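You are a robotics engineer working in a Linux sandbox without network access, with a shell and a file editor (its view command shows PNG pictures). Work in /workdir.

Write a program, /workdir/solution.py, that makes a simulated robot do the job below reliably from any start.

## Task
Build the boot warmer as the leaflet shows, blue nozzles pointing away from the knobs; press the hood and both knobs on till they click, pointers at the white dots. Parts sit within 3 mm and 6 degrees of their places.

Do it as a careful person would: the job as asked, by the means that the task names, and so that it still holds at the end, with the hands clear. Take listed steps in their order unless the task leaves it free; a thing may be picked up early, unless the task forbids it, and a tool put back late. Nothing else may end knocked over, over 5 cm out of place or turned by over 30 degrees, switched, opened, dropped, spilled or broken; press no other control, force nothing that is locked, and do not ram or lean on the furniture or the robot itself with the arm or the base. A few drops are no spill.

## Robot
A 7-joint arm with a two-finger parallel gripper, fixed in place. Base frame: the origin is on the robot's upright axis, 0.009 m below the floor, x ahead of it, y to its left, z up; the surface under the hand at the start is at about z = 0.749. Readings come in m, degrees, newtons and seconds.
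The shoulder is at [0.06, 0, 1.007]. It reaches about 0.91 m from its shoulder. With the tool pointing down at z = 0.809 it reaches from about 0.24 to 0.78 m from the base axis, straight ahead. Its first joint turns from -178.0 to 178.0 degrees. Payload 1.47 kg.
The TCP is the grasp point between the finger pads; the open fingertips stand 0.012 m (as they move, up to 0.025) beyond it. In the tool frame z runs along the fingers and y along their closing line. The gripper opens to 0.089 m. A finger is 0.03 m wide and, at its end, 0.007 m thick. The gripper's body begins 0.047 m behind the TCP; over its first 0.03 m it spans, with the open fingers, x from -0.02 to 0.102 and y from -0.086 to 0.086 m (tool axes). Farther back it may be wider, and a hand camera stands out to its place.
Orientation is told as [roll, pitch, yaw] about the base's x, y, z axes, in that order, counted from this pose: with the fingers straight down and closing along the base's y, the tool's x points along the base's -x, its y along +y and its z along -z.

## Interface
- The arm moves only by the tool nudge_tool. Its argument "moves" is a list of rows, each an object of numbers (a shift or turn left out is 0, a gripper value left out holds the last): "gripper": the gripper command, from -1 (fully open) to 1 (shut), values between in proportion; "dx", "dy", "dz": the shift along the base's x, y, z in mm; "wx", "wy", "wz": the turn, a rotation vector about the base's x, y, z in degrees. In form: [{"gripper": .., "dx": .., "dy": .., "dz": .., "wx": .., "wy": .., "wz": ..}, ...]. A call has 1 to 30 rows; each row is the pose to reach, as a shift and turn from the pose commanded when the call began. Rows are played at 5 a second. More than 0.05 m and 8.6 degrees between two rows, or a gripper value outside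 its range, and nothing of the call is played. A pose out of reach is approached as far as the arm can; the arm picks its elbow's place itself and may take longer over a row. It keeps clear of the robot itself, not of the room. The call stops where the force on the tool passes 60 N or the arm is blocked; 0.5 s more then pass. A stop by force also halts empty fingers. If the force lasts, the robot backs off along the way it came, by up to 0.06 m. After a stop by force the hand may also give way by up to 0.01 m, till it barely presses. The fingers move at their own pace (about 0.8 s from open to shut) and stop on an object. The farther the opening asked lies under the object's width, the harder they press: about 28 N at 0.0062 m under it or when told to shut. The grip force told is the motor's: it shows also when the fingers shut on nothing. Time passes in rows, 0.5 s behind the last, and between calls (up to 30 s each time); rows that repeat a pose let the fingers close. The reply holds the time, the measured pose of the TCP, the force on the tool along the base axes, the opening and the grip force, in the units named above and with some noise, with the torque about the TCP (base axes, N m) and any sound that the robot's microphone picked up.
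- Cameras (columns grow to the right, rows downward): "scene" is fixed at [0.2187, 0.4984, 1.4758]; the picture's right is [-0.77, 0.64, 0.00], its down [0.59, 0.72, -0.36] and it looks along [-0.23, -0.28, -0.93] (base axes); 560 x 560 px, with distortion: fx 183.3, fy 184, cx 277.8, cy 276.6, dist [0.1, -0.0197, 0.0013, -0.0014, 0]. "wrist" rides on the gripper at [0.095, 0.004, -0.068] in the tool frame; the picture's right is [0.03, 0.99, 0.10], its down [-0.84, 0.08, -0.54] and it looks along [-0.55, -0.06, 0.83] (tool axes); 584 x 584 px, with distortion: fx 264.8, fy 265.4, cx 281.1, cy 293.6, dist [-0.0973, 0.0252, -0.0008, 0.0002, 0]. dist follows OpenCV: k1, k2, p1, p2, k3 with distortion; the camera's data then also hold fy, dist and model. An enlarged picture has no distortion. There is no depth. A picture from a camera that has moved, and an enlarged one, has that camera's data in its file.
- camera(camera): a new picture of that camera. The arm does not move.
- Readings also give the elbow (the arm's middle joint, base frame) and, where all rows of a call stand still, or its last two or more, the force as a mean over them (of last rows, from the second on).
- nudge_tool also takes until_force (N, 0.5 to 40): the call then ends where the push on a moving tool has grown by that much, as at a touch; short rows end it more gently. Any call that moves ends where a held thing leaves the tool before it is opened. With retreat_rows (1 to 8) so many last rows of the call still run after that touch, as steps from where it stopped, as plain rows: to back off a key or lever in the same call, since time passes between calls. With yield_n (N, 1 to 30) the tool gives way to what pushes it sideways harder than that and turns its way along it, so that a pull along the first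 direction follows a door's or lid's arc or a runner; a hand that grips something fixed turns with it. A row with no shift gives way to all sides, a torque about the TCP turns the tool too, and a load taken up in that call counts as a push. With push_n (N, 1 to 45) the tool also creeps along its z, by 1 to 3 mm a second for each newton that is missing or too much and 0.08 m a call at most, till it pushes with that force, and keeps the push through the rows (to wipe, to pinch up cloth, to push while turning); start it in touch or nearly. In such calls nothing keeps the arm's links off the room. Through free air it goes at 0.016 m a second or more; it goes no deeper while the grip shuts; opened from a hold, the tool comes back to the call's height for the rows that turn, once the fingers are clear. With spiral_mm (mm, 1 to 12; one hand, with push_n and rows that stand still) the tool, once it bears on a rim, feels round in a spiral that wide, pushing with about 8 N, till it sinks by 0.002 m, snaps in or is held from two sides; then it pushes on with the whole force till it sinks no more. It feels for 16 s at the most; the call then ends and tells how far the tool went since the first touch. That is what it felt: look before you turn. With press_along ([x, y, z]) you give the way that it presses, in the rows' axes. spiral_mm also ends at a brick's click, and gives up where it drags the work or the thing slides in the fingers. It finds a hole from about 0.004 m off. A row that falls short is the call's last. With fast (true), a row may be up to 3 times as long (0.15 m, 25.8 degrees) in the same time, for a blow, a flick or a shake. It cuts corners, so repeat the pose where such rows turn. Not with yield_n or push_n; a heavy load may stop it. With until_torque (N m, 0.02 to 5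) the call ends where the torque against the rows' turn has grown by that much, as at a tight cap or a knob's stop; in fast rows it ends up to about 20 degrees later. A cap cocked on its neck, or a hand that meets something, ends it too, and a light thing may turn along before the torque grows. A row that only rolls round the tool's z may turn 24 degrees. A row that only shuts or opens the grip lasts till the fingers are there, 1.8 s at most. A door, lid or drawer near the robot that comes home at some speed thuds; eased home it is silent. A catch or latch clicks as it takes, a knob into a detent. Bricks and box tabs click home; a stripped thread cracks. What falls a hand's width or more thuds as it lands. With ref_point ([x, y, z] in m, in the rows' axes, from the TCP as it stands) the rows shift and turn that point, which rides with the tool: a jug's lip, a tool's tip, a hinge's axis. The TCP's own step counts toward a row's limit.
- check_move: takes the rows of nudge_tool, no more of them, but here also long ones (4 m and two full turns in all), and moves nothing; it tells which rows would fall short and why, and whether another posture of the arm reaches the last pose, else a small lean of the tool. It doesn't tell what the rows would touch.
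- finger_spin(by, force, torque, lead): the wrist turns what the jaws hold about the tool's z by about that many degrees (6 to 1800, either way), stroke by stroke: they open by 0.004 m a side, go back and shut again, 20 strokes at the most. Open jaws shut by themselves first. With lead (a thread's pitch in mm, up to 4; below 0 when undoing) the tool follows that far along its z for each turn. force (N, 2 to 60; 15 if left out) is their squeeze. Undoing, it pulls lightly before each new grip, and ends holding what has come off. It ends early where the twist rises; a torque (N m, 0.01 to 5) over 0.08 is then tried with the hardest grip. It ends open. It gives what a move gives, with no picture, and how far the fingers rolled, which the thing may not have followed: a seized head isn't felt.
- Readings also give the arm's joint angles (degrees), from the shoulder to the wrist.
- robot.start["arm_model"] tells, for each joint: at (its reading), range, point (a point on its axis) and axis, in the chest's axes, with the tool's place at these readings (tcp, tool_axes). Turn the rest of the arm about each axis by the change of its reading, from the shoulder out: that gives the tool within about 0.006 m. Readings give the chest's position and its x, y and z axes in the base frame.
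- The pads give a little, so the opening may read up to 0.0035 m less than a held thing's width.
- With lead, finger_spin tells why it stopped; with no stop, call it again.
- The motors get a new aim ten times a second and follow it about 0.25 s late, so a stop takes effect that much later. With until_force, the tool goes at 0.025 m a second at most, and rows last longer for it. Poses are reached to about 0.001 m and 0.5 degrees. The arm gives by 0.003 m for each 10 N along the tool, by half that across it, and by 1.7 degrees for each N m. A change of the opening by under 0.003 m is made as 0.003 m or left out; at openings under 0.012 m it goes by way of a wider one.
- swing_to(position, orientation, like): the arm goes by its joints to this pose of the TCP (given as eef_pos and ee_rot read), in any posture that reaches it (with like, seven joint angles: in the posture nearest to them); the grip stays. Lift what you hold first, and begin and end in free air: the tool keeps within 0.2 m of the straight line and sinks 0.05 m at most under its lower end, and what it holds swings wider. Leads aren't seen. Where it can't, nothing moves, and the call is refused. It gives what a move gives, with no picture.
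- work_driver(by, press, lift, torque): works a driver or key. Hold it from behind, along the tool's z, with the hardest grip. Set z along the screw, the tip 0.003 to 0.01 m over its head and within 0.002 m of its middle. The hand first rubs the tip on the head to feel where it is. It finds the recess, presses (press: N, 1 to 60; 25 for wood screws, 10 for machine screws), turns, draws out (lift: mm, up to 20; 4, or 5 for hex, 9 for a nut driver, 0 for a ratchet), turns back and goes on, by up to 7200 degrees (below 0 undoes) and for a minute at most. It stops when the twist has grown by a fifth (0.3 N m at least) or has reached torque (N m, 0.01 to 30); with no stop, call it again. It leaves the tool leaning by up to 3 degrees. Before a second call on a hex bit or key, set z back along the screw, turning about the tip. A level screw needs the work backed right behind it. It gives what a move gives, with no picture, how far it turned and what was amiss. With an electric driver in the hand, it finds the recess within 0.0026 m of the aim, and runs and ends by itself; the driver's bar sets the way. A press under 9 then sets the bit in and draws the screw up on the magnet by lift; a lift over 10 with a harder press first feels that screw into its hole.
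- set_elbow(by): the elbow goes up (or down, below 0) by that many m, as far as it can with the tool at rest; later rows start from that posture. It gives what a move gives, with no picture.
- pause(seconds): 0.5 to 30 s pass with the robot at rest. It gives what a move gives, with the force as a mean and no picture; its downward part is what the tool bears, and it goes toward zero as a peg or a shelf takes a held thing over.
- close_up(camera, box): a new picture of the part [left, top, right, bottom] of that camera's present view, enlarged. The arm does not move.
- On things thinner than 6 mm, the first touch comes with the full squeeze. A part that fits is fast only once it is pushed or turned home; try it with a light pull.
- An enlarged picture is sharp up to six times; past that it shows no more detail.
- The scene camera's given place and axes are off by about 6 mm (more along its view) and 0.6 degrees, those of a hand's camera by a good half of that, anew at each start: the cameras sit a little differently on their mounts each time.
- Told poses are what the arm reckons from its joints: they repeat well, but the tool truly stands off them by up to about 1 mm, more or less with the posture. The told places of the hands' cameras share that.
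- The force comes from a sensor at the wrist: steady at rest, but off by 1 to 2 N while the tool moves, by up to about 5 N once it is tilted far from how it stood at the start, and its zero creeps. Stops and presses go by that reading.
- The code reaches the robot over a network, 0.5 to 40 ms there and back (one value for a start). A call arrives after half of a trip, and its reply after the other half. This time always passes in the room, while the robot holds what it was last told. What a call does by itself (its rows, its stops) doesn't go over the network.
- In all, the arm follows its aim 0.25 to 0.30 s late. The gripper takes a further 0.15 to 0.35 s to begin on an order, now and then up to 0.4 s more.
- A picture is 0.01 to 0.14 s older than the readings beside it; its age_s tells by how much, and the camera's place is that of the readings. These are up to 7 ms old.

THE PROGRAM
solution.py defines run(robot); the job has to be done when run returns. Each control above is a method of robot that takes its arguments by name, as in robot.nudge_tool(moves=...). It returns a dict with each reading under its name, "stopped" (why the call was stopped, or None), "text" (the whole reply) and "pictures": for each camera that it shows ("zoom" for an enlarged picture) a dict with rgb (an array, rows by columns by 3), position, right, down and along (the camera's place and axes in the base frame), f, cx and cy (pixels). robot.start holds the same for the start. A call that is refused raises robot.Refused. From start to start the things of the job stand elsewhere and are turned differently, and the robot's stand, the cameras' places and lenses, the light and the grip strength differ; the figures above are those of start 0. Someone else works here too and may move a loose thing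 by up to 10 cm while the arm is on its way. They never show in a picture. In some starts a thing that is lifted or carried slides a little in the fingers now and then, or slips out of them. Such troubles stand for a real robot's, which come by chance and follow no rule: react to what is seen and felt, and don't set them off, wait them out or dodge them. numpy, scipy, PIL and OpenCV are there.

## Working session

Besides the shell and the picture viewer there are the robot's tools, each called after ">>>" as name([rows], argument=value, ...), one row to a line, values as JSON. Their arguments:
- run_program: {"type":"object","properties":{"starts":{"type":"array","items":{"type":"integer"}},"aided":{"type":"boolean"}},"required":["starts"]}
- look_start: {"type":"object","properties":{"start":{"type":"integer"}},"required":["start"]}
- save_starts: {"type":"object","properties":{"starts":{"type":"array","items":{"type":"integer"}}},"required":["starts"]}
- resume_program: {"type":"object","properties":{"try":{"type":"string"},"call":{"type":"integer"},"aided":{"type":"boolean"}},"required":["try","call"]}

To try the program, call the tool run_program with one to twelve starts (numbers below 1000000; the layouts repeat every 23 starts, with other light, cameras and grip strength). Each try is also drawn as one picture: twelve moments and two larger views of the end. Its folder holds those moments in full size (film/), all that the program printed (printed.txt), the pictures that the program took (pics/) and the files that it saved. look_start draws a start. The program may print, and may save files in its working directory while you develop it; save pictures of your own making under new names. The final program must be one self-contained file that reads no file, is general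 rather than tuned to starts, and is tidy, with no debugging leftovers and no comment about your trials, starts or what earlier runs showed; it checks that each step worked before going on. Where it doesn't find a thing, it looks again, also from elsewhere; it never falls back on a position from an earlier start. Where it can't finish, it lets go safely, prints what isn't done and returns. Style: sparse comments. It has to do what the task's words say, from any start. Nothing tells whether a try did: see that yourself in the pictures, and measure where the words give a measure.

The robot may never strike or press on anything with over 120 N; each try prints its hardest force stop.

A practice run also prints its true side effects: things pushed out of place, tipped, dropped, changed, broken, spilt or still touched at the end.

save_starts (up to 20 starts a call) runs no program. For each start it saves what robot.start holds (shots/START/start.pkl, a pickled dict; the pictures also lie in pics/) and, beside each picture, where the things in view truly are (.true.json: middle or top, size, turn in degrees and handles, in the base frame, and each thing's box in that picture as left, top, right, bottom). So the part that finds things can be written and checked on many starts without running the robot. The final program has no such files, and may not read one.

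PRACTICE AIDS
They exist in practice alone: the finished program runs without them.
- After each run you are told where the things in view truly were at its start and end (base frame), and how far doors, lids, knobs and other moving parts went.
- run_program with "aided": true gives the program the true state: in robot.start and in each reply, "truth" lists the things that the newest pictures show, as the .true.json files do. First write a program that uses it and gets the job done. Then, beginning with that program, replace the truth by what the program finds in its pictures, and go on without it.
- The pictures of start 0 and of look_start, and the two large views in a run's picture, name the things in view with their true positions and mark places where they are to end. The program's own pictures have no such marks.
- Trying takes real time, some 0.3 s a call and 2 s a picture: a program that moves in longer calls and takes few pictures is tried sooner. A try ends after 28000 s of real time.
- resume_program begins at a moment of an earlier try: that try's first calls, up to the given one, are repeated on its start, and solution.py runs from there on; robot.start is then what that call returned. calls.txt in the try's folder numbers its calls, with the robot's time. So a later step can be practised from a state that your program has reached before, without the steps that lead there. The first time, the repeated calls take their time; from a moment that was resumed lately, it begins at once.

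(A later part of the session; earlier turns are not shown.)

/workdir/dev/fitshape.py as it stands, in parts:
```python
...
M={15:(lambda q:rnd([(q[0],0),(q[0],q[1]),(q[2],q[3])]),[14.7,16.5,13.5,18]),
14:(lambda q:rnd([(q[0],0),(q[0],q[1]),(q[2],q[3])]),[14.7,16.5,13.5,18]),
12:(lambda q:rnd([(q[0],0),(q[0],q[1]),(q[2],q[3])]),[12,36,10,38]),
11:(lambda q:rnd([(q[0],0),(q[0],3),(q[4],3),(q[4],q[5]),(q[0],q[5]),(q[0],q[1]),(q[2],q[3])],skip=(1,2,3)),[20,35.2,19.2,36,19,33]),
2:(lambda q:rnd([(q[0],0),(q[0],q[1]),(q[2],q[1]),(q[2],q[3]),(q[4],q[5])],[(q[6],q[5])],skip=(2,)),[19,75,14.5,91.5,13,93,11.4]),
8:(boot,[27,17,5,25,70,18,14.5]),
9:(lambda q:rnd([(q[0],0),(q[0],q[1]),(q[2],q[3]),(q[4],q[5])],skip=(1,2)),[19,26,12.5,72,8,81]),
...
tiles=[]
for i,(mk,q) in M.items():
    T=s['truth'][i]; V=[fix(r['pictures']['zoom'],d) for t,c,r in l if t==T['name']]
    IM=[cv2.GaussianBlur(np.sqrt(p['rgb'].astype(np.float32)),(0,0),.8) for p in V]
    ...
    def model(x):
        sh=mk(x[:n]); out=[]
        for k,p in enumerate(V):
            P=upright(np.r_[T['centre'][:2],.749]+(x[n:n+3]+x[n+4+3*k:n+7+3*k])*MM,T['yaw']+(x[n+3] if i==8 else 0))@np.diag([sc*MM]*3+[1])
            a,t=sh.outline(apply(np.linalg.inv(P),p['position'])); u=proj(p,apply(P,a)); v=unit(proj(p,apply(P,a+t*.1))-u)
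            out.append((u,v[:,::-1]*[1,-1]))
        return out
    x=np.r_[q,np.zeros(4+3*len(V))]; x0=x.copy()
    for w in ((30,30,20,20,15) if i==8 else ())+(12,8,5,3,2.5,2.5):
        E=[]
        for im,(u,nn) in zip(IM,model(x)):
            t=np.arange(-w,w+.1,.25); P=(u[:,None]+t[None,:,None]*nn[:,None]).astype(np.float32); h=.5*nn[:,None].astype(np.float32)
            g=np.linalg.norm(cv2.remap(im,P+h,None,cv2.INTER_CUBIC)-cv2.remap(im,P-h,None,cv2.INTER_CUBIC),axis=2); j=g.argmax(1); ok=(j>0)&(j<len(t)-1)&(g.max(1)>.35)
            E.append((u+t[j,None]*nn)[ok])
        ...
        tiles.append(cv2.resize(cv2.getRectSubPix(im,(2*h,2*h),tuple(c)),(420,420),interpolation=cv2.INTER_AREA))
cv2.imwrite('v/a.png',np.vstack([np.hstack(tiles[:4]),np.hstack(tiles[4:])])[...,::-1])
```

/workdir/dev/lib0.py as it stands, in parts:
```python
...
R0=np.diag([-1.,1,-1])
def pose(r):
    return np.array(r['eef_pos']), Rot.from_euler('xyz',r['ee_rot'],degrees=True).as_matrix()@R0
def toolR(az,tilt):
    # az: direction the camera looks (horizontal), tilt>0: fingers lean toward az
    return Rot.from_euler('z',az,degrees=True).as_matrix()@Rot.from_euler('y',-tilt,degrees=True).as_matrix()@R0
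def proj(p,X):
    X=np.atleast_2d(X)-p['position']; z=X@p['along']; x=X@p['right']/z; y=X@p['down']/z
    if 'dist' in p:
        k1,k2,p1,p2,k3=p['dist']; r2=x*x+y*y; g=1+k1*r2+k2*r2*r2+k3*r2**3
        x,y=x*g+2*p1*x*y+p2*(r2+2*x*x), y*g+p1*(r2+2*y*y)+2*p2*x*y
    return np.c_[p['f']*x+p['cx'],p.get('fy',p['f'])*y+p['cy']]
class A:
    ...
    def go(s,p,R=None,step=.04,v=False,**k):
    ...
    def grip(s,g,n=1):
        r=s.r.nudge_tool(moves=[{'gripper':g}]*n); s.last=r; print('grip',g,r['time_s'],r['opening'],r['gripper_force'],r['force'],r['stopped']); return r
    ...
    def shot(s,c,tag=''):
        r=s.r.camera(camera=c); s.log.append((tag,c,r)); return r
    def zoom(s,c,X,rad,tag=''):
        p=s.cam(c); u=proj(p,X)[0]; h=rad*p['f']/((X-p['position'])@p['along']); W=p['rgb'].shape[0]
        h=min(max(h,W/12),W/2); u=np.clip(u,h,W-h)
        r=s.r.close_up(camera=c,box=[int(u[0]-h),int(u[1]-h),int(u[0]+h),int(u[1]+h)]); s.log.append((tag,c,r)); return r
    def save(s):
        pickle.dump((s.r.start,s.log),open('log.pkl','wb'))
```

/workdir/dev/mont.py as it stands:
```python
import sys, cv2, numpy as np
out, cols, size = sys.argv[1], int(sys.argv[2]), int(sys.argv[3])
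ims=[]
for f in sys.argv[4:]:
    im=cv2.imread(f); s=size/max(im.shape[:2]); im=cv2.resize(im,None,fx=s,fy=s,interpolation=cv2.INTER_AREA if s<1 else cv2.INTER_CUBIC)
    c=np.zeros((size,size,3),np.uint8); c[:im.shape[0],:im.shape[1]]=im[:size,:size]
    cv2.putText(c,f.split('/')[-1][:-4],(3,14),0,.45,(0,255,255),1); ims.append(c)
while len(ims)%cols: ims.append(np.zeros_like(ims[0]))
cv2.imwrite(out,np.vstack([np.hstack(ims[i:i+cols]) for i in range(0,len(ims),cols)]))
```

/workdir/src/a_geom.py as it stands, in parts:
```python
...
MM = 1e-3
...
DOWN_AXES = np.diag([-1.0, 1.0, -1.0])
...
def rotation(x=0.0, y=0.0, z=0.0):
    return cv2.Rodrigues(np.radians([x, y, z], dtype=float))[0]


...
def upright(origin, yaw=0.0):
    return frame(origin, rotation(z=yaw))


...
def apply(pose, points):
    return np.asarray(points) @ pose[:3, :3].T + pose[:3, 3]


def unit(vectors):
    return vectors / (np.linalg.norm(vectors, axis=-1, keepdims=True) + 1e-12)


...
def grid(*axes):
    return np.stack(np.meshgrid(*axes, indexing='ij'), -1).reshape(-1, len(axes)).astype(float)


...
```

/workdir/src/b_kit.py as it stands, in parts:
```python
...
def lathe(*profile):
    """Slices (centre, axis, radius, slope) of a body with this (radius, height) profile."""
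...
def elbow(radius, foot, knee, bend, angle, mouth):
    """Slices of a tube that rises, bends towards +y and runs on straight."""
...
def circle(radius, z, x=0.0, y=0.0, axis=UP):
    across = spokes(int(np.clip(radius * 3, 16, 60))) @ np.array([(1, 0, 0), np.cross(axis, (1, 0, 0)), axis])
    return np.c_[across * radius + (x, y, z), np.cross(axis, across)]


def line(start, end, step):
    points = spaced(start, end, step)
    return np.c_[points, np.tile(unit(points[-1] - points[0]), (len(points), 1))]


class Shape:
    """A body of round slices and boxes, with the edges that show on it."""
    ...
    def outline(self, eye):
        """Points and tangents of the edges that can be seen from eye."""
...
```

View /workdir/v/a.png

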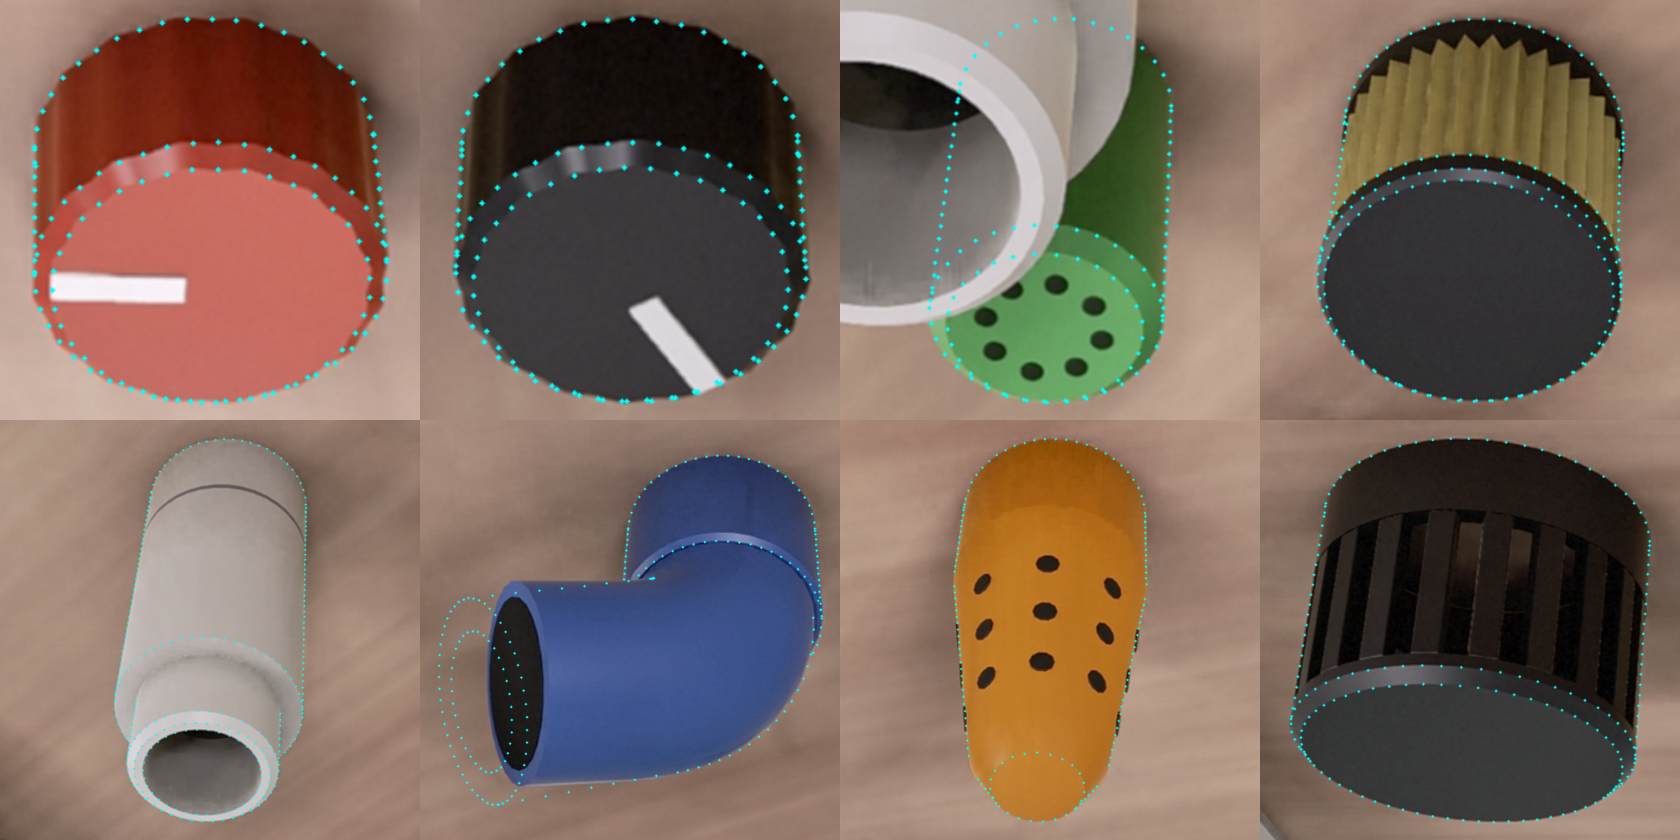

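```bash
cd /workdir; python3 - <<'E'
s=open('dev/fitshape.py').read()
s=s.replace("T=s['truth'][i];","T=dict(s['truth'][i]); T['centre']=T['centre']-(i==8)*.0114*sc*rotation(z=T['yaw'])[:,1];").replace("[27,17,5,25,70,18,14.5]","[29,17,1,25,60,23,14]").replace("for i,(mk,q) in M.items():","for i,(mk,q) in [(8,M[8])]:").replace("(30,30,20,20,15)","(15,15,10)").replace("[1:2]:",":").replace("np.vstack([np.hstack(tiles[:4]),np.hstack(tiles[4:])])","np.hstack(tiles)")
exec(s)
def boxes(w):
    a=w/2; tip=12+np.sqrt(55**2-(a-9)**2)-42
    B=[]
    for sg in (1,-1):
        B+=[[(-15,sg*a,tip-22),(15,sg*(a+9),tip)],[(-16,sg*a,tip-40),(16,sg*(a+17),tip-22)],[(-16,sg*(a+5),tip-68),(16,sg*(a+33),tip-40)],[(-9,0,-100),(9,sg*min(86,a+52),tip-62)]]
    B+=[[(-20,-42,-75),(20,42,-47)],[(-38,-52,-160),(38,52,-75)],[(80,-16,-100),(120,24,-58)],[(30,-8,-125),(100,12,-78)],[(-75,-25,-135),(-35,25,-75)]]
    return np.array(B)
s5,l5=pickle.load(open('runs/005_start5/log.pkl','rb')); from lib0 import toolR
out=[]
for (t,c,r),az,w in zip(l5[-4:],(9,-80,-170,-170),(89,89,89,0)):
    p=r['pictures']['zoom']; im=cv2.resize((255*(p['rgb']/255.)**.7).astype(np.uint8),None,fx=1.125,fy=1.125)
    for b in boxes(w):
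        P=grid(*b.T); u=proj(p,np.array([.45,.22,1.0])+P@toolR(az,0).T*MM)*1.125
        for i in range(8):
            for j in (1,2,4):
                cv2.line(im,tuple(u[i].astype(int)),tuple(u[i^j].astype(int)),(0,200,0),1)
    out.append(im)
cv2.imwrite('v/a.png',np.vstack([np.hstack(tiles),np.hstack(out[:2]),np.hstack(out[2:])])[...,::-1])
for k in (0,1,2,3,4,5,6,7,28):
    st=pickle.load(open(f'shots/{k}/start.pkl','rb')); w=st['pictures']['wrist']; print(k,DOWN_AXES@(w['position']-st['eef_pos'])*1000,DOWN_AXES@w['along'],DOWN_AXES@w['right'],w['f'],w['dist'][0])
E
```

```text
boot nozzle [27.71 17.41 -0.   23.69 60.81 23.86 14.58] [-0.18 -0.19 -0.55 -0.53] 0.56 0.88
0 [ 96.1   5.3 -68.1] [-0.55 -0.07  0.83] [0.03 0.99 0.1 ] 264.8 -0.0973
1 [ 91.3  -0.7 -67.4] [-0.55  0.05  0.83] [ 0.07  1.   -0.01] 280.7 -0.1078
2 [ 86.7   4.4 -67.8] [-0.58 -0.04  0.81] [-0.1   1.   -0.02] 231.6 -0.1066
3 [ 86.7  -3.  -67.4] [-0.57 -0.05  0.82] [-0.09  1.    0.  ] 233.5 -0.1366
4 [ 96.4  -3.7 -67.3] [-0.53 -0.01  0.85] [0.03 1.   0.03] 241.4 -0.1061
5 [ 88.5  -2.8 -66.5] [-0.48 -0.07  0.87] [-0.05  1.    0.05] 282.9 -0.1151
6 [ 95.6   4.3 -69. ] [-0.55  0.04  0.84] [-0.03  1.   -0.07] 311.5 -0.1292
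7 [ 95.5   4.9 -65.9] [-0.46 -0.02  0.89] [0.05 1.   0.05] 235.9 -0.1233
28 [ 95.3   5.4 -65.5] [-0.54 -0.01  0.84] [-0.02  1.    0.  ] 232.5 -0.0897
```

View /workdir/v/a.png

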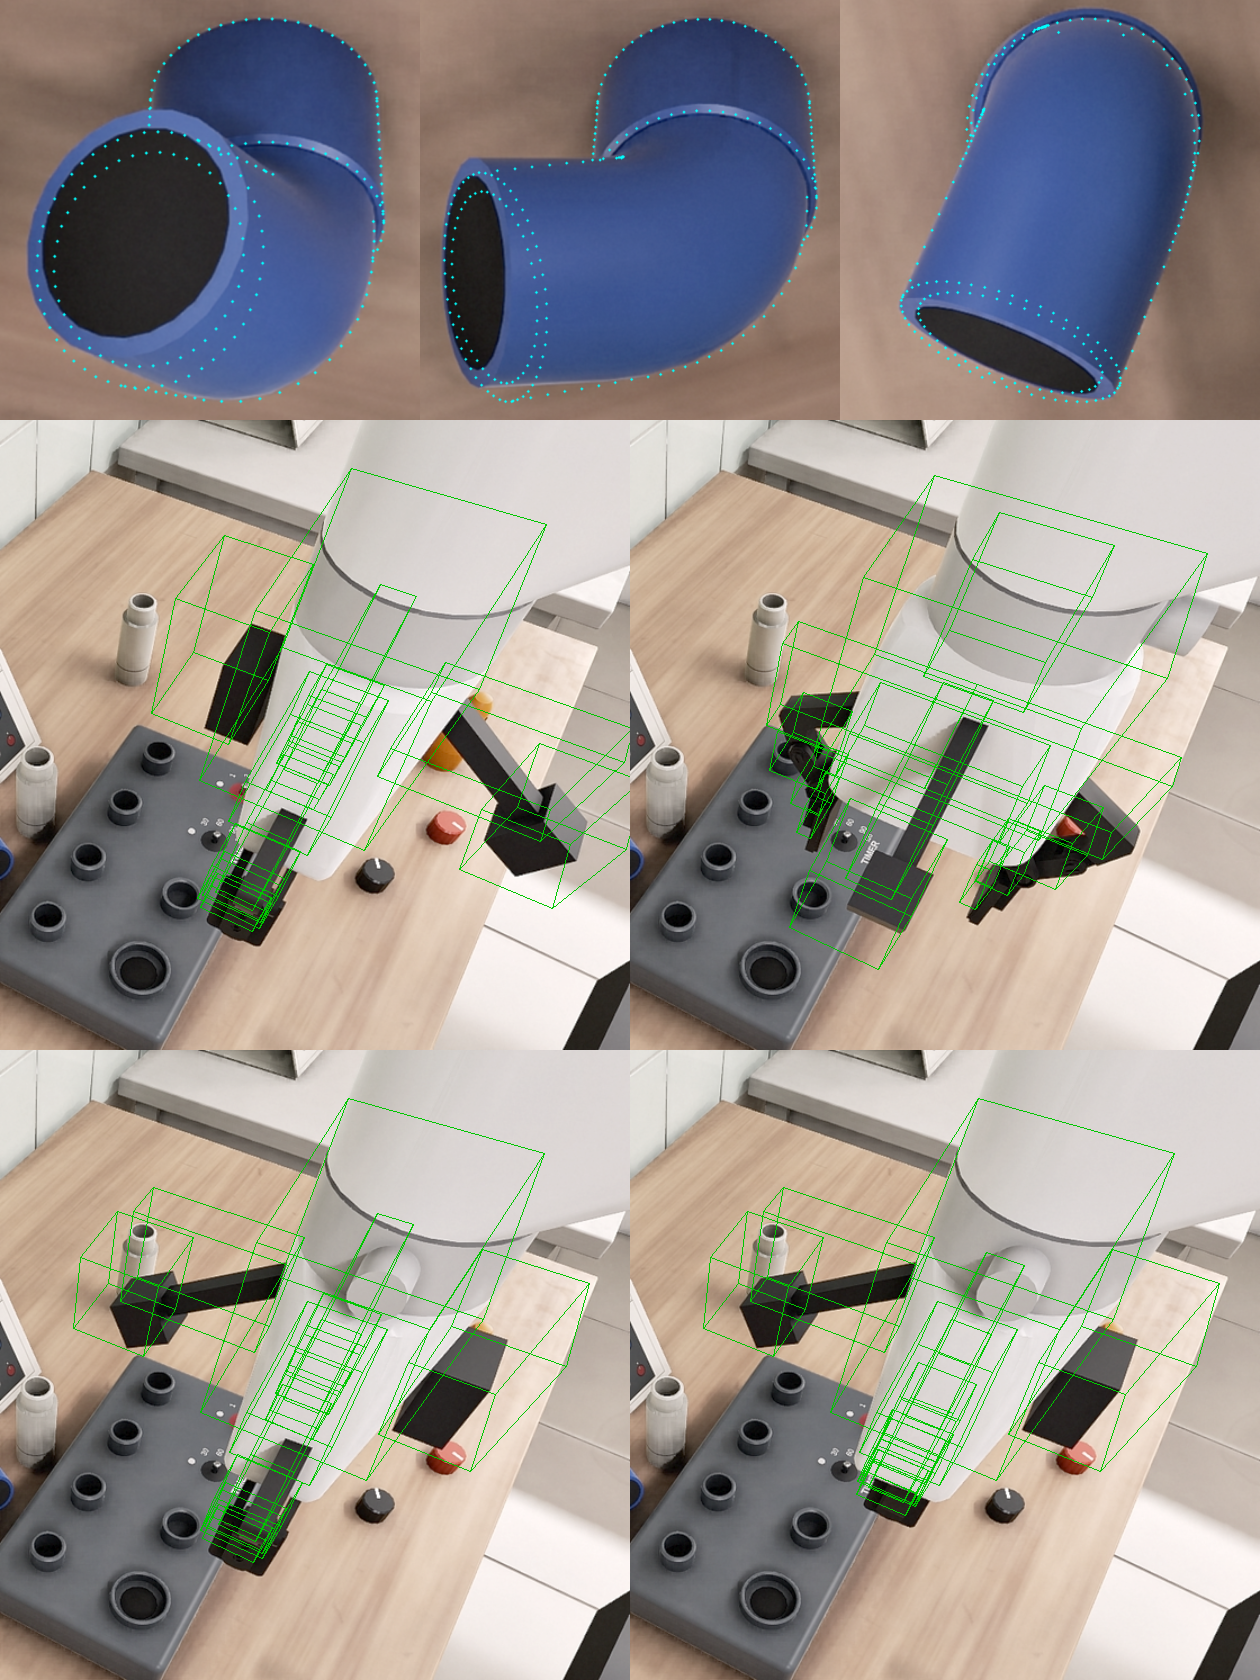

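```bash
cd /workdir; cat > dev/fitboot.py <<'E'
exec(open('dev/fitshape.py').read().split('tiles=[]')[0])
T=dict(s['truth'][8]); T['centre']=T['centre']-.0114*sc*rotation(z=T['yaw'])[:,1]
V=[fix(r['pictures']['zoom'],d) for t,c,r in l if t==T['name']]
E=[];S=[]
for p in V:
    im=cv2.resize(p['rgb'],None,fx=3,fy=3,interpolation=cv2.INTER_CUBIC).astype(int); m=((im[...,2]-im[...,0])>12).astype(np.uint8)
    m=cv2.morphologyEx(m,cv2.MORPH_OPEN,np.ones((2,2),np.uint8))
    cs=sorted(cv2.findContours(m,cv2.RETR_LIST,cv2.CHAIN_APPROX_NONE)[0],key=cv2.contourArea); S.append((cs[-1][::15,0]-1)/3)
    f=np.zeros_like(m); cv2.drawContours(f,cs[-1:],0,1,-1)
    cs=sorted(cv2.findContours(((im[...,2]<70)&(im[...,2]-im[...,0]<35)&(f>0)).astype(np.uint8),cv2.RETR_LIST,cv2.CHAIN_APPROX_NONE)[0],key=cv2.contourArea); E.append((cs[-1][::8,0]-1)/3)
def P_(x,k): return upright(np.r_[T['centre'][:2],.749]+(x[8:11]+x[12+3*k:15+3*k])*MM,T['yaw']+x[11])@np.diag([sc*MM]*3+[1])
def mk(q):
    t=elbow(q[1],q[0]-3,q[2],*q[3:6]); e=t[-1]; ax=np.array(e[3:6])
    return Shape(lathe((19,0),(19,q[0]))+t,[circle(19,0),circle(19,q[0]),circle(q[1],e[2],0,e[1],ax)]),circle(q[6],e[2]+q[7]*ax[2],0,e[1]+q[7]*ax[1],ax)
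def res(x):
    sh,c=mk(x); R=[x[12:]/.3,x[7:8]]
    for k,p in enumerate(V):
        P=P_(x,k)
        for (a,t),e in ((sh.outline(apply(np.linalg.inv(P),p['position'])),S[k]),((c[:,:3],c[:,3:]),E[k])):
            u=proj(p,apply(P,a)); nn=unit(proj(p,apply(P,a+t*.1))-u)[:,::-1]*[1,-1]; j=cKDTree(u).query(e)[1]; R.append(abs(((u[j]-e)*nn[j]).sum(1)))
    return np.concatenate(R)
x=np.r_[26,17,28,30,65,14,14.5,0,np.zeros(13)]
for f in (20,5,1,1): x=least_squares(lambda y:res(y-100),x+100,loss='soft_l1',f_scale=f,diff_step=1e-5,max_nfev=25).x-100; print(x[:12],np.median(abs(res(x))))
E
python3 dev/fitboot.py
cat dev/lib0.py > solution.py; cat >> solution.py <<'E'
def swing(a,p,R,like):
    e=Rot.from_matrix(R@R0.T).as_euler('xyz',degrees=True)
    try:
        r=a.r.swing_to(position=list(map(float,p)),orientation=list(map(float,e)),like=like)
    except a.r.Refused as x:
        print('refused',x); return
    a.last=r; a.p,a.R=np.array(p,float),R; print('swing',r['time_s'],r['stopped'],np.round((pose(r)[0]-p)*1000,1),like,r['joint angles'])
def brief(r): print('   >>',[x for x in r['text'].split('\n') if not x.startswith(('chest','elbow','joint'))],r['stopped'])
def run(robot):
    a=A(robot); T=robot.start['truth']; s=1.0233
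    c=np.array([.5615,.130,.749]); yaw=np.radians(-80.8); ex=np.array([np.cos(yaw),np.sin(yaw),0]); ey=np.array([-ex[1],ex[0],0]); Z=np.array([0,0,1.])
    G=lambda w:1-w/.0444
    P=np.array([.62,.30,1.10]); cam=a.sc['position']
    z=np.array([.8,.6,0]); P=np.array([.60,.37,1.10]); v=cam-(P-.06*z); v/=np.linalg.norm(v); z-=v*(z@v); z/=np.linalg.norm(z)
    R=np.c_[v,np.cross(z,v),z]
    swing(a,[.5,.2,1.15],toolR(-155,-60),[20,0,0,120,0,-20,0]); a.go(P,R)
    a.zoom('scene',P-.07*z,.11)
    for w in (.05,.02):
        a.grip(G(w)); a.zoom('scene',P-.07*z,.11)
    a.go(P,R@Rot.from_euler('z',90,degrees=True).as_matrix()); a.zoom('scene',P-.08*z,.13)
    swing(a,[.45,.15,1.05],toolR(-171,0),[20,0,0,110,0,70,10])
    for i,w,az,tip,seat,az2 in ((11,.04,-171,.016,(-.105,-.042),-171),(14,.03,-141+90+180-360,.004,(.048,-.042),-171),(2,.038,-120,.05,(-.105,.042),-171)):
        X=np.r_[T[i]['centre'][:2],.749]+[.0005,0,0]; h=tip+.024
        a.grip(G(w+.02)); a.go(X+Z*.2,toolR(az,0)); a.go(X+Z*h); a.grip(1); brief(a.last); a.go(X+Z*.2); brief(a.last); a.shot('wrist'); a.zoom('wrist',a.p-Z*.02,.05)
        keep=a.p,a.R
        a.go([.40,.25,1.08],toolR(-110,-50)); a.go([.40,.37,1.13],toolR(-90,-110)); a.zoom('scene',a.p+a.R[:,2]*h,.04); a.go([.40,.25,1.08],toolR(-110,-50))
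        S=c+(ex*seat[0]+ey*seat[1]+Z*.056)*s
        a.go(S+Z*(h+.1),toolR(az2,0)); a.go(S+Z*(h+.025)); a.zoom('wrist',S+Z*.025,.05)
        print('seat z',S[2]+h)
        brief(a.go(S+Z*(h-.004),until_force=6,step=.003))
        brief(robot.pause(seconds=.5))
        brief(robot.nudge_tool(moves=[{'dz':0}]*2))
        for k in range(6 if i==14 else 1): brief(robot.nudge_tool(moves=[{'dz':-2}]))
        a.zoom('wrist',S+Z*.025,.05)
        a.grip(G(w+.02)); a.p,a.R=pose(a.last); a.go(S+Z*.2)
    a.save()
E
```

```text
[ 31.29  22.04  26.33 -48.04  25.22  61.1   23.37  -9.05   2.29   5.62  -1.21  18.14] 13.136222783426348
[ 31.29  22.04  26.33 -48.04  25.22  61.1   23.38  -9.04   2.29   5.61  -1.21  18.14] 13.135984156544561
[ 31.29  22.04  26.33 -48.04  25.22  61.1   23.38  -9.04   2.29   5.61  -1.21  18.14] 13.135984156544561
[ 31.29  22.04  26.33 -48.04  25.22  61.1   23.38  -9.04   2.29   5.61  -1.21  18.14] 13.135984156544561
```

>>> run_program(starts=[5], aided=true)

```text
start 5: the program ran to its end; ended at 100 s after 78 calls; force stops 0; side effects: none; picture: runs/007_start5/film.png
truly, at the start (base frame, m): blower base middle [0.561, 0.13, 0.787], turned -81.0 degrees; air pipe middle [0.311, 0.246, 0.797], turned -21.0 degrees; air pipe middle [0.552, 0.426, 0.797], turned -141.0 degrees; air pipe middle [0.302, 0.348, 0.797], turned -116.0 degrees; air pipe middle [0.749, -0.119, 0.797], turned 170.0 degrees; air pipe middle [0.693, 0.127, 0.797], turned 71.0 degrees; air pipe middle [0.518, -0.172, 0.797], turned -26.0 degrees; glove nozzle middle [0.413, -0.227, 0.791], turned 169.0 degrees; boot nozzle middle [0.56, 0.519, 0.787], turned 146.0 degrees; glove nozzle middle [0.425, 0.574, 0.791], turned 171.0 degrees; boot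 nozzle middle [0.685, 0.212, 0.787], turned 63.0 degrees; air filter middle [0.424, 0.32, 0.768], turned 92.0 degrees; scent cartridge middle [0.362, 0.208, 0.769], turned 78.0 degrees; filter hood middle [0.721, 0.529, 0.771], turned -177.0 degrees; timer knob middle [0.396, -0.03, 0.759], turned -141.0 degrees; heat knob middle [0.368, -0.131, 0.759], turned 78.0 degrees
truly, at the end (base frame, m): blower base middle [0.561, 0.13, 0.787], turned -81.0 degrees; air pipe middle [0.311, 0.246, 0.797], turned -21.0 degrees; air pipe middle [0.586, 0.243, 0.855], turned 171.0 degrees; air pipe middle [0.302, 0.348, 0.797], turned -116.0 degrees; air pipe middle [0.693, 0.127, 0.797], turned 71.0 degrees; air pipe middle [0.518, -0.172, 0.797], turned -26.0 degrees; glove nozzle middle [0.413, -0.227, 0.791], turned 169.0 degrees; boot nozzle middle [0.56, 0.519, 0.787], turned 146.0 degrees; glove nozzle middle [0.425, 0.574, 0.791], turned 171.0 degrees; boot nozzle middle [0.685, 0.212, 0.787], turned 63.0 degrees; air filter middle [0.501, 0.23, 0.825], turned 76.0 degrees; scent cartridge middle [0.362, 0.208, 0.769], turned 78.0 degrees; filter hood middle [0.721, 0.529, 0.771], turned -177.0 degrees; timer knob middle [0.453, 0.189, 0.765], turned -79.0 degrees; heat knob middle [0.368, -0.131, 0.759], turned 78.0 degrees; leaflet middle [0.84, 0.246, 0.878], turned -87.0 degrees
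 75.9, -26.6] []
   >> ['time_s: 80.7', 'eef_pos: [0.5507, 0.4261, 0.9375]', 'ee_rot: [0.2, -0.3, -120.0]', 'force: [-0.4, 0.0, -0.8]', 'wrist_torque: [0.0, -0.06, 0.0]', 'opening: 0.0384', 'gripper_force: 25.8'] None
go t 82.9 err [ -1.7   0.1 -11.1] [-0.2  0.  -0.1] None [0.1, 0.0, -0.3] 0.0384 [60.1, -42.3, -30.2, 151.1, 21.6, 28.3, -56.1] []
go t 85.0 err [ -1.    0.4 -11.4] [-0.   0.3 -0.4] None [-0.1, -0.4, -0.4] 0.0384 [127.8, -107.4, -76.6, 148.4, 21.6, -5.0, -111.1] []
go t 87.3 err [ -1.    0.4 -12.1] [-0.2  0.  -0.1] None [0.0, 0.2, -0.5] 0.0384 [58.6, -41.6, -28.8, 151.1, 24.1, 28.5, -58.0] []
go t 90.0 err [ -0.8  -0.  -11.3] [-0.3  0.2 -0.1] None [-0.2, -0.1, -0.4] 0.0384 [38.6, 22.3, -17.0, 88.3, 6.6, 70.7, 11.7] []
go t 91.7 err [ -0.8  -0.1 -10.4] [-0.2  0.2  0. ] None [0.2, 0.1, -0.2] 0.0384 [38.0, 25.6, -15.7, 95.9, 7.6, 59.8, 10.9] []
seat z 0.8803048
go t 93.6 err [-0.6  0.4  8. ] [-0.2  0.3  0. ] stopped in row 6: the force on the tool changed by as much as was asked; the commanded pose now lies on the row's line, as far along as the tool got [0.2, 0.2, 0.2] 0.0384 [37.9, 26.4, -15.4, 96.5, 7.9, 58.5, 10.8] []
   >> ['time_s: 93.6', 'eef_pos: [0.5861, 0.2433, 0.8843]', 'ee_rot: [0.2, -0.3, -171.0]', 'force: [0.2, 0.2, 0.2]', 'wrist_torque: [-0.03, 0.01, -0.01]', 'opening: 0.0384', 'gripper_force: 25.9', "stopped in row 6: the force on the tool changed by as much as was asked; the commanded pose now lies on the row's line, as far along as the tool got"] stopped in row 6: the force on the tool changed by as much as was asked; the commanded pose now lies on the row's line, as far along as the tool got
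   >> ['time_s: 94.6', 'eef_pos: [0.5863, 0.2434, 0.8848]', 'ee_rot: [0.2, -0.2, -171.0]', 'force: [0.1, 0.2, -0.1]', 'mean force: [0.06, 0.15, -0.17]', 'wrist_torque: [-0.03, 0.01, 0.0]', 'opening: 0.0384', 'gripper_force: 25.5'] None
   >> ['time_s: 95.6', 'eef_pos: [0.5863, 0.2433, 0.8847]', 'ee_rot: [0.2, -0.3, -171.0]', 'force: [0.1, 0.1, -0.1]', 'mean force: [0.06, 0.18, -0.2]', 'wrist_torque: [-0.01, 0.0, 0.0]', 'opening: 0.0384', 'gripper_force: 25.8'] None
   >> ['time_s: 96.5', 'eef_pos: [0.586, 0.2432, 0.8824]', 'ee_rot: [0.2, -0.3, -171.0]', 'force: [0.1, 0.4, -0.2]', 'wrist_torque: [-0.06, 0.02, 0.0]', 'opening: 0.0384', 'gripper_force: 25.9'] None
grip -0.30630630630630606 98.4 0.0584 0.1 [0.0, -0.2, -0.1] None
go t 99.8 err [-0.2 -0.7 -0.4] [0. 0. 0.] None [0.1, 0.2, -0.4] 0.0584 [37.0, 21.6, -15.5, 83.1, 5.6, 76.4, 12.2] []
```

```bash
cd /workdir; R=$(ls -d runs/* | tail -1); grep -v '^go' $R/printed.txt | sed "s/'wrist_torque[^']*', //; s/'gripper_force/'gf/; s/'ee_rot[^']*', //" | cut -c1-420; python3 dev/mont.py v/a.png 5 380 $(ls $R/pics/*.png | tail -n 15)
```

```text
swing 3.5 None [ 0.3  0.2 -0.4] [20, 0, 0, 120, 0, -20, 0] [20.1, -32.1, 6.0, 146.9, 15.1, 5.2, -12.2]
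grip -0.12612612612612617 7.0 0.05 0.1 [0.0, 0.1, -0.3] None
grip 0.5495495495495495 8.4 0.02 0.2 [0.1, 0.0, -0.2] None
swing 14.8 None [-0.8 -0.3  0.4] [20, 0, 0, 110, 0, 70, 10] [18.1, -12.2, 2.6, 116.2, 0.6, 75.9, 11.5]
grip -0.3513513513513513 16.2 0.06 0.0 [-0.3, 0.0, -0.2] None
grip 1 20.4 0.04 26.1 [-0.1, 0.2, -0.2] None
   >> ['time_s: 20.4', 'eef_pos: [0.4246, 0.3204, 0.7887]', 'force: [-0.1, 0.2, -0.2]', 'mean force: [0.03, 0.09, -0.01]', 'opening: 0.04', 'gf: 26.1'] None
   >> ['time_s: 22.0', 'eef_pos: [0.4241, 0.3193, 0.9487]', 'force: [0.0, 0.5, -0.3]', 'opening: 0.04', 'gf: 26.0'] None
seat z 0.8463048000000001
   >> ['time_s: 34.7', 'eef_pos: [0.5017, 0.2292, 0.8606]', 'force: [-0.4, 0.0, -0.2]', 'opening: 0.04', 'gf: 26.0', "stopped in row 6: the force on the tool changed by as much as was asked; the commanded pose now lies on the row's line, as far along as the tool got"] stopped in row 6: the force on the tool changed by as much as was asked; the commanded pose now lies on the row's line, as far along as the tool got
   >> ['time_s: 35.7', 'eef_pos: [0.5019, 0.2293, 0.8608]', 'force: [0.2, 0.0, 0.2]', 'mean force: [-0.17, -0.1, -0.04]', 'opening: 0.04', 'gf: 25.5'] None
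   >> ['time_s: 36.7', 'eef_pos: [0.5019, 0.2293, 0.8607]', 'force: [0.2, -0.2, 0.1]', 'mean force: [0.04, -0.05, -0.05]', 'opening: 0.04', 'gf: 26.0'] None
   >> ['time_s: 37.4', 'eef_pos: [0.5018, 0.2294, 0.8607]', 'force: [-2.1, -0.8, 3.8]', 'opening: 0.04', 'gf: 26.1'] None
grip -0.3513513513513513 39.0 0.06 0.1 [-0.1, 0.1, 0.0] None
grip -0.12612612612612617 41.7 0.05 0.1 [0.0, 0.0, 0.2] None
grip 1 47.3 0.0308 25.6 [0.0, -0.2, 0.1] None
   >> ['time_s: 47.3', 'eef_pos: [0.3962, -0.0304, 0.7754]', 'force: [0.0, -0.2, 0.1]', 'mean force: [-0.06, -0.01, 0.1]', 'opening: 0.0308', 'gf: 25.6'] None
   >> ['time_s: 48.8', 'eef_pos: [0.3965, -0.0304, 0.9474]', 'force: [0.4, -0.2, 0.1]', 'opening: 0.0308', 'gf: 25.3'] None
seat z 0.8343048000000001
   >> ['time_s: 62.5', 'eef_pos: [0.5275, 0.0743, 0.8434]', 'force: [-0.2, -0.1, 0.8]', 'opening: 0.0', 'gf: 19.6', "stopped in row 8: the force on the tool changed by as much as was asked; the commanded pose now lies on the row's line, as far along as the tool got"] stopped in row 8: the force on the tool changed by as much as was asked; the commanded pose now lies on the row's line, as far along as the tool got
   >> ['time_s: 63.5', 'eef_pos: [0.5275, 0.0743, 0.8434]', 'force: [-0.2, 0.0, 0.3]', 'mean force: [-0.14, 0.02, 0.3]', 'opening: 0.0', 'gf: 19.3'] None
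   >> ['time_s: 64.5', 'eef_pos: [0.5275, 0.0743, 0.8434]', 'force: [-0.2, -0.1, 0.2]', 'mean force: [-0.07, -0.02, 0.12]', 'opening: 0.0', 'gf: 19.7'] None
   >> ['time_s: 65.2', 'eef_pos: [0.5276, 0.0744, 0.8434]', 'force: [-0.6, -1.4, 4.0]', 'opening: 0.0', 'gf: 19.9'] None
   >> ['time_s: 65.9', 'eef_pos: [0.5275, 0.0744, 0.8434]', 'force: [-1.1, -0.9, 7.5]', 'opening: 0.0', 'gf: 20.3'] None
   >> ['time_s: 66.7', 'eef_pos: [0.5276, 0.0744, 0.8434]', 'force: [-5.2, -1.9, 12.9]', 'opening: 0.0', 'gf: 20.0'] None
   >> ['time_s: 67.4', 'eef_pos: [0.5276, 0.0744, 0.8433]', 'force: [-5.6, -1.4, 16.8]', 'opening: 0.0', 'gf: 20.3'] None
   >> ['time_s: 68.2', 'eef_pos: [0.5276, 0.0744, 0.8433]', 'force: [-7.5, -1.7, 20.7]', 'opening: 0.0', 'gf: 20.1'] None
   >> ['time_s: 68.9', 'eef_pos: [0.5276, 0.0743, 0.8433]', 'force: [-9.4, -1.8, 25.3]', 'opening: 0.0', 'gf: 19.8'] None
grip -0.12612612612612617 71.2 0.05 0.1 [-0.2, 0.0, -0.2] None
grip -0.30630630630630606 73.7 0.058 0.0 [0.0, -0.1, -0.2] None
grip 1 79.4 0.0384 26.0 [0.0, 0.2, 0.1] None
   >> ['time_s: 79.4', 'eef_pos: [0.5511, 0.4258, 0.8118]', 'force: [0.0, 0.2, 0.1]', 'mean force: [0.05, 0.08, 0.02]', 'opening: 0.0384', 'gf: 26.0'] None
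   >> ['time_s: 80.7', 'eef_pos: [0.5507, 0.4261, 0.9375]', 'force: [-0.4, 0.0, -0.8]', 'opening: 0.0384', 'gf: 25.8'] None
seat z 0.8803048
   >> ['time_s: 93.6', 'eef_pos: [0.5861, 0.2433, 0.8843]', 'force: [0.2, 0.2, 0.2]', 'opening: 0.0384', 'gf: 25.9', "stopped in row 6: the force on the tool changed by as much as was asked; the commanded pose now lies on the row's line, as far along as the tool got"] stopped in row 6: the force on the tool changed by as much as was asked; the commanded pose now lies on the row's line, as far along as the tool got
   >> ['time_s: 94.6', 'eef_pos: [0.5863, 0.2434, 0.8848]', 'force: [0.1, 0.2, -0.1]', 'mean force: [0.06, 0.15, -0.17]', 'opening: 0.0384', 'gf: 25.5'] None
   >> ['time_s: 95.6', 'eef_pos: [0.5863, 0.2433, 0.8847]', 'force: [0.1, 0.1, -0.1]', 'mean force: [0.06, 0.18, -0.2]', 'opening: 0.0384', 'gf: 25.8'] None
   >> ['time_s: 96.5', 'eef_pos: [0.586, 0.2432, 0.8824]', 'force: [0.1, 0.4, -0.2]', 'opening: 0.0384', 'gf: 25.9'] None
grip -0.30630630630630606 98.4 0.0584 0.1 [0.0, -0.2, -0.1] None
```

View /workdir/v/a.png

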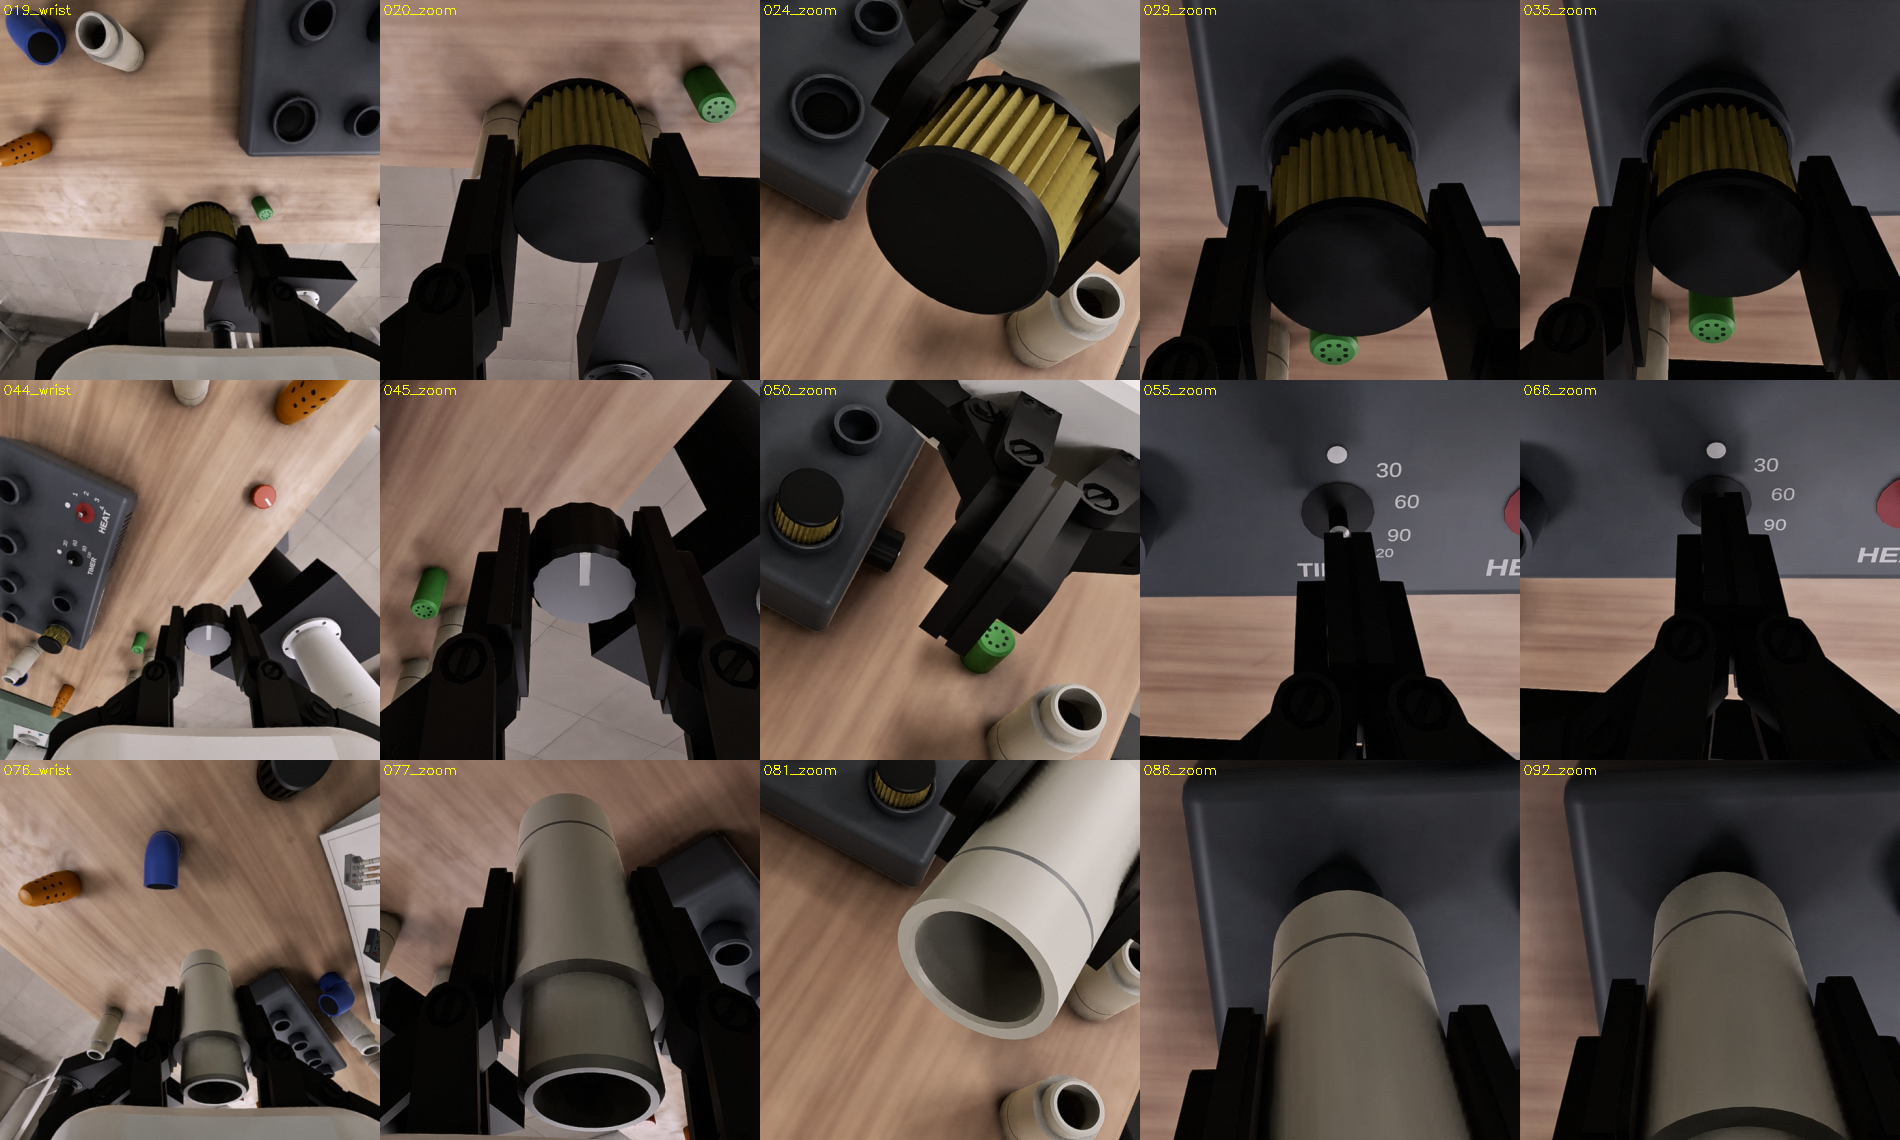

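```bash
cd /workdir; R=runs/007_start5; grep '^go' $R/printed.txt | awk '$3>44 && $3<58' | cut -c1-330; cat > dev/grip.py <<'E'
import sys; sys.path.insert(0,'dev')
from lib0 import *
s,l=pickle.load(open('runs/007_start5/log.pkl','rb'))
cam=s['pictures']['scene']['position']
z=np.array([.8,.6,0]); P=np.array([.60,.37,1.10]); v=cam-(P-.06*z); v/=np.linalg.norm(v); z-=v*(z@v); z/=np.linalg.norm(z); y=np.cross(z,v)
out=[]
for t,c,r in l[:4]:
    p=r['pictures']['zoom']; a,b=np.meshgrid(np.arange(-120,120,.5),np.arange(-200,40,.5))
    im=cv2.remap(p['rgb'],proj(p,P+(a.reshape(-1,1)*y+b.reshape(-1,1)*z)/1000).astype(np.float32).reshape(480,480,2),None,cv2.INTER_CUBIC); im=(255*(im/255.)**.6).astype(np.uint8)
    for i in range(-120,120,10):
        for j in range(-200,40,10): cv2.circle(im,(2*i+240,2*j+400),2 if i%50==0 and j%50==0 else 0,(0,255,0) if i%50==0 and j%50==0 else (255,0,0),-1)
    out.append(im)
cv2.imwrite('v/a.png',cv2.resize(np.vstack([np.hstack(out[:2]),np.hstack(out[2:])]),None,fx=1.4,fy=1.4)[...,::-1])
E
python3 dev/grip.py
python3 - <<'E'
s=open('/workdir/dev/fitboot.py').read()
s=s.replace("S.append((cs[-1][::15,0]-1)/3)","cs=[c for c in cs if cv2.contourArea(c)<1e6]; S.append((cs[-1][::15,0]-1)/3)").replace("(im[...,2]<70)&(im[...,2]-im[...,0]<35)&(f>0)","(im[...,2]<65)&(im[...,2]-im[...,0]<25)&(cv2.erode(f,np.ones((5,5)))>0)")
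s=s.replace("for f in (20,5,1,1): x=least_squares(lambda y:res(y-100),x+100,loss='soft_l1',f_scale=f,diff_step=1e-5,max_nfev=25).x-100;","""x0=x.copy()
for f in (10,5,2,1):
  for it in range(12):
    r=res(x); J=np.array([(res(x+e*1e-3)-r)/1e-3 for e in np.eye(len(x))]).T; J[abs(J)>30]=0; w=1/(1+(r/f)**2); w[:10]=1
    x=x-np.linalg.solve(J.T@(J*w[:,None])+np.eye(len(x))*5,J.T@(w*r))
  pass;""")
exec(s)
E
```

```text
go t 45.4 err [-0.1 -0.6 -1.6] [ 0.1 -0.  -0.1] None [-0.4, 0.2, -0.3] 0.05 [5.3, -0.9, -10.6, 156.1, 0.0, 24.7, 45.8] []
go t 48.8 err [ 0.  -0.4 -1.6] [ 0.2 -0.2 -0.1] None [0.4, -0.2, 0.1] 0.0308 [6.1, -25.3, -10.4, 144.2, -4.9, 60.6, 50.2] []
go t 51.9 err [ -0.9 -58.3 -29.8] [ -2.3  12.5 -23.5] stopped in row 13: the held thing left the tool; the commanded pose is now the measured one [0.4, 0.2, -0.1] 0.0012 [50.2, -48.1, -26.9, 155.9, 1.6, 31.2, -18.6] []
go t 54.5 err [-0.6  0.6 -0.7] [-0.1  0.1 -0.1] None [0.0, 0.0, -0.4] 0.0 [128.5, -107.6, -82.3, 148.3, -15.0, -5.1, -79.6] []
go t 56.7 err [ 0.1 -0.4  0.5] [-0.2 -0.2 -0.2] None [-0.2, 0.5, 0.0] 0.0 [72.9, -49.7, -42.0, 150.4, -3.8, 27.9, -36.8] []
[21.67 17.99 28.72 19.05 66.43 26.51 15.7  -1.4   2.35  1.72 -5.95  5.01] 3.3078276469577963
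[26.87 17.43 26.13 26.99 71.02 19.82 14.94 -0.27  1.73  0.71 -4.12  0.49] 0.5428454790226024
[26.38 17.38 25.77 26.85 70.37 19.78 14.71  0.12  0.96  0.5  -2.38  0.1 ] 0.40117554405807565
[26.04 17.34 25.67 26.36 69.98 19.96 14.6   0.26  0.3   0.37 -0.95  0.02] 0.32484265716778393
```

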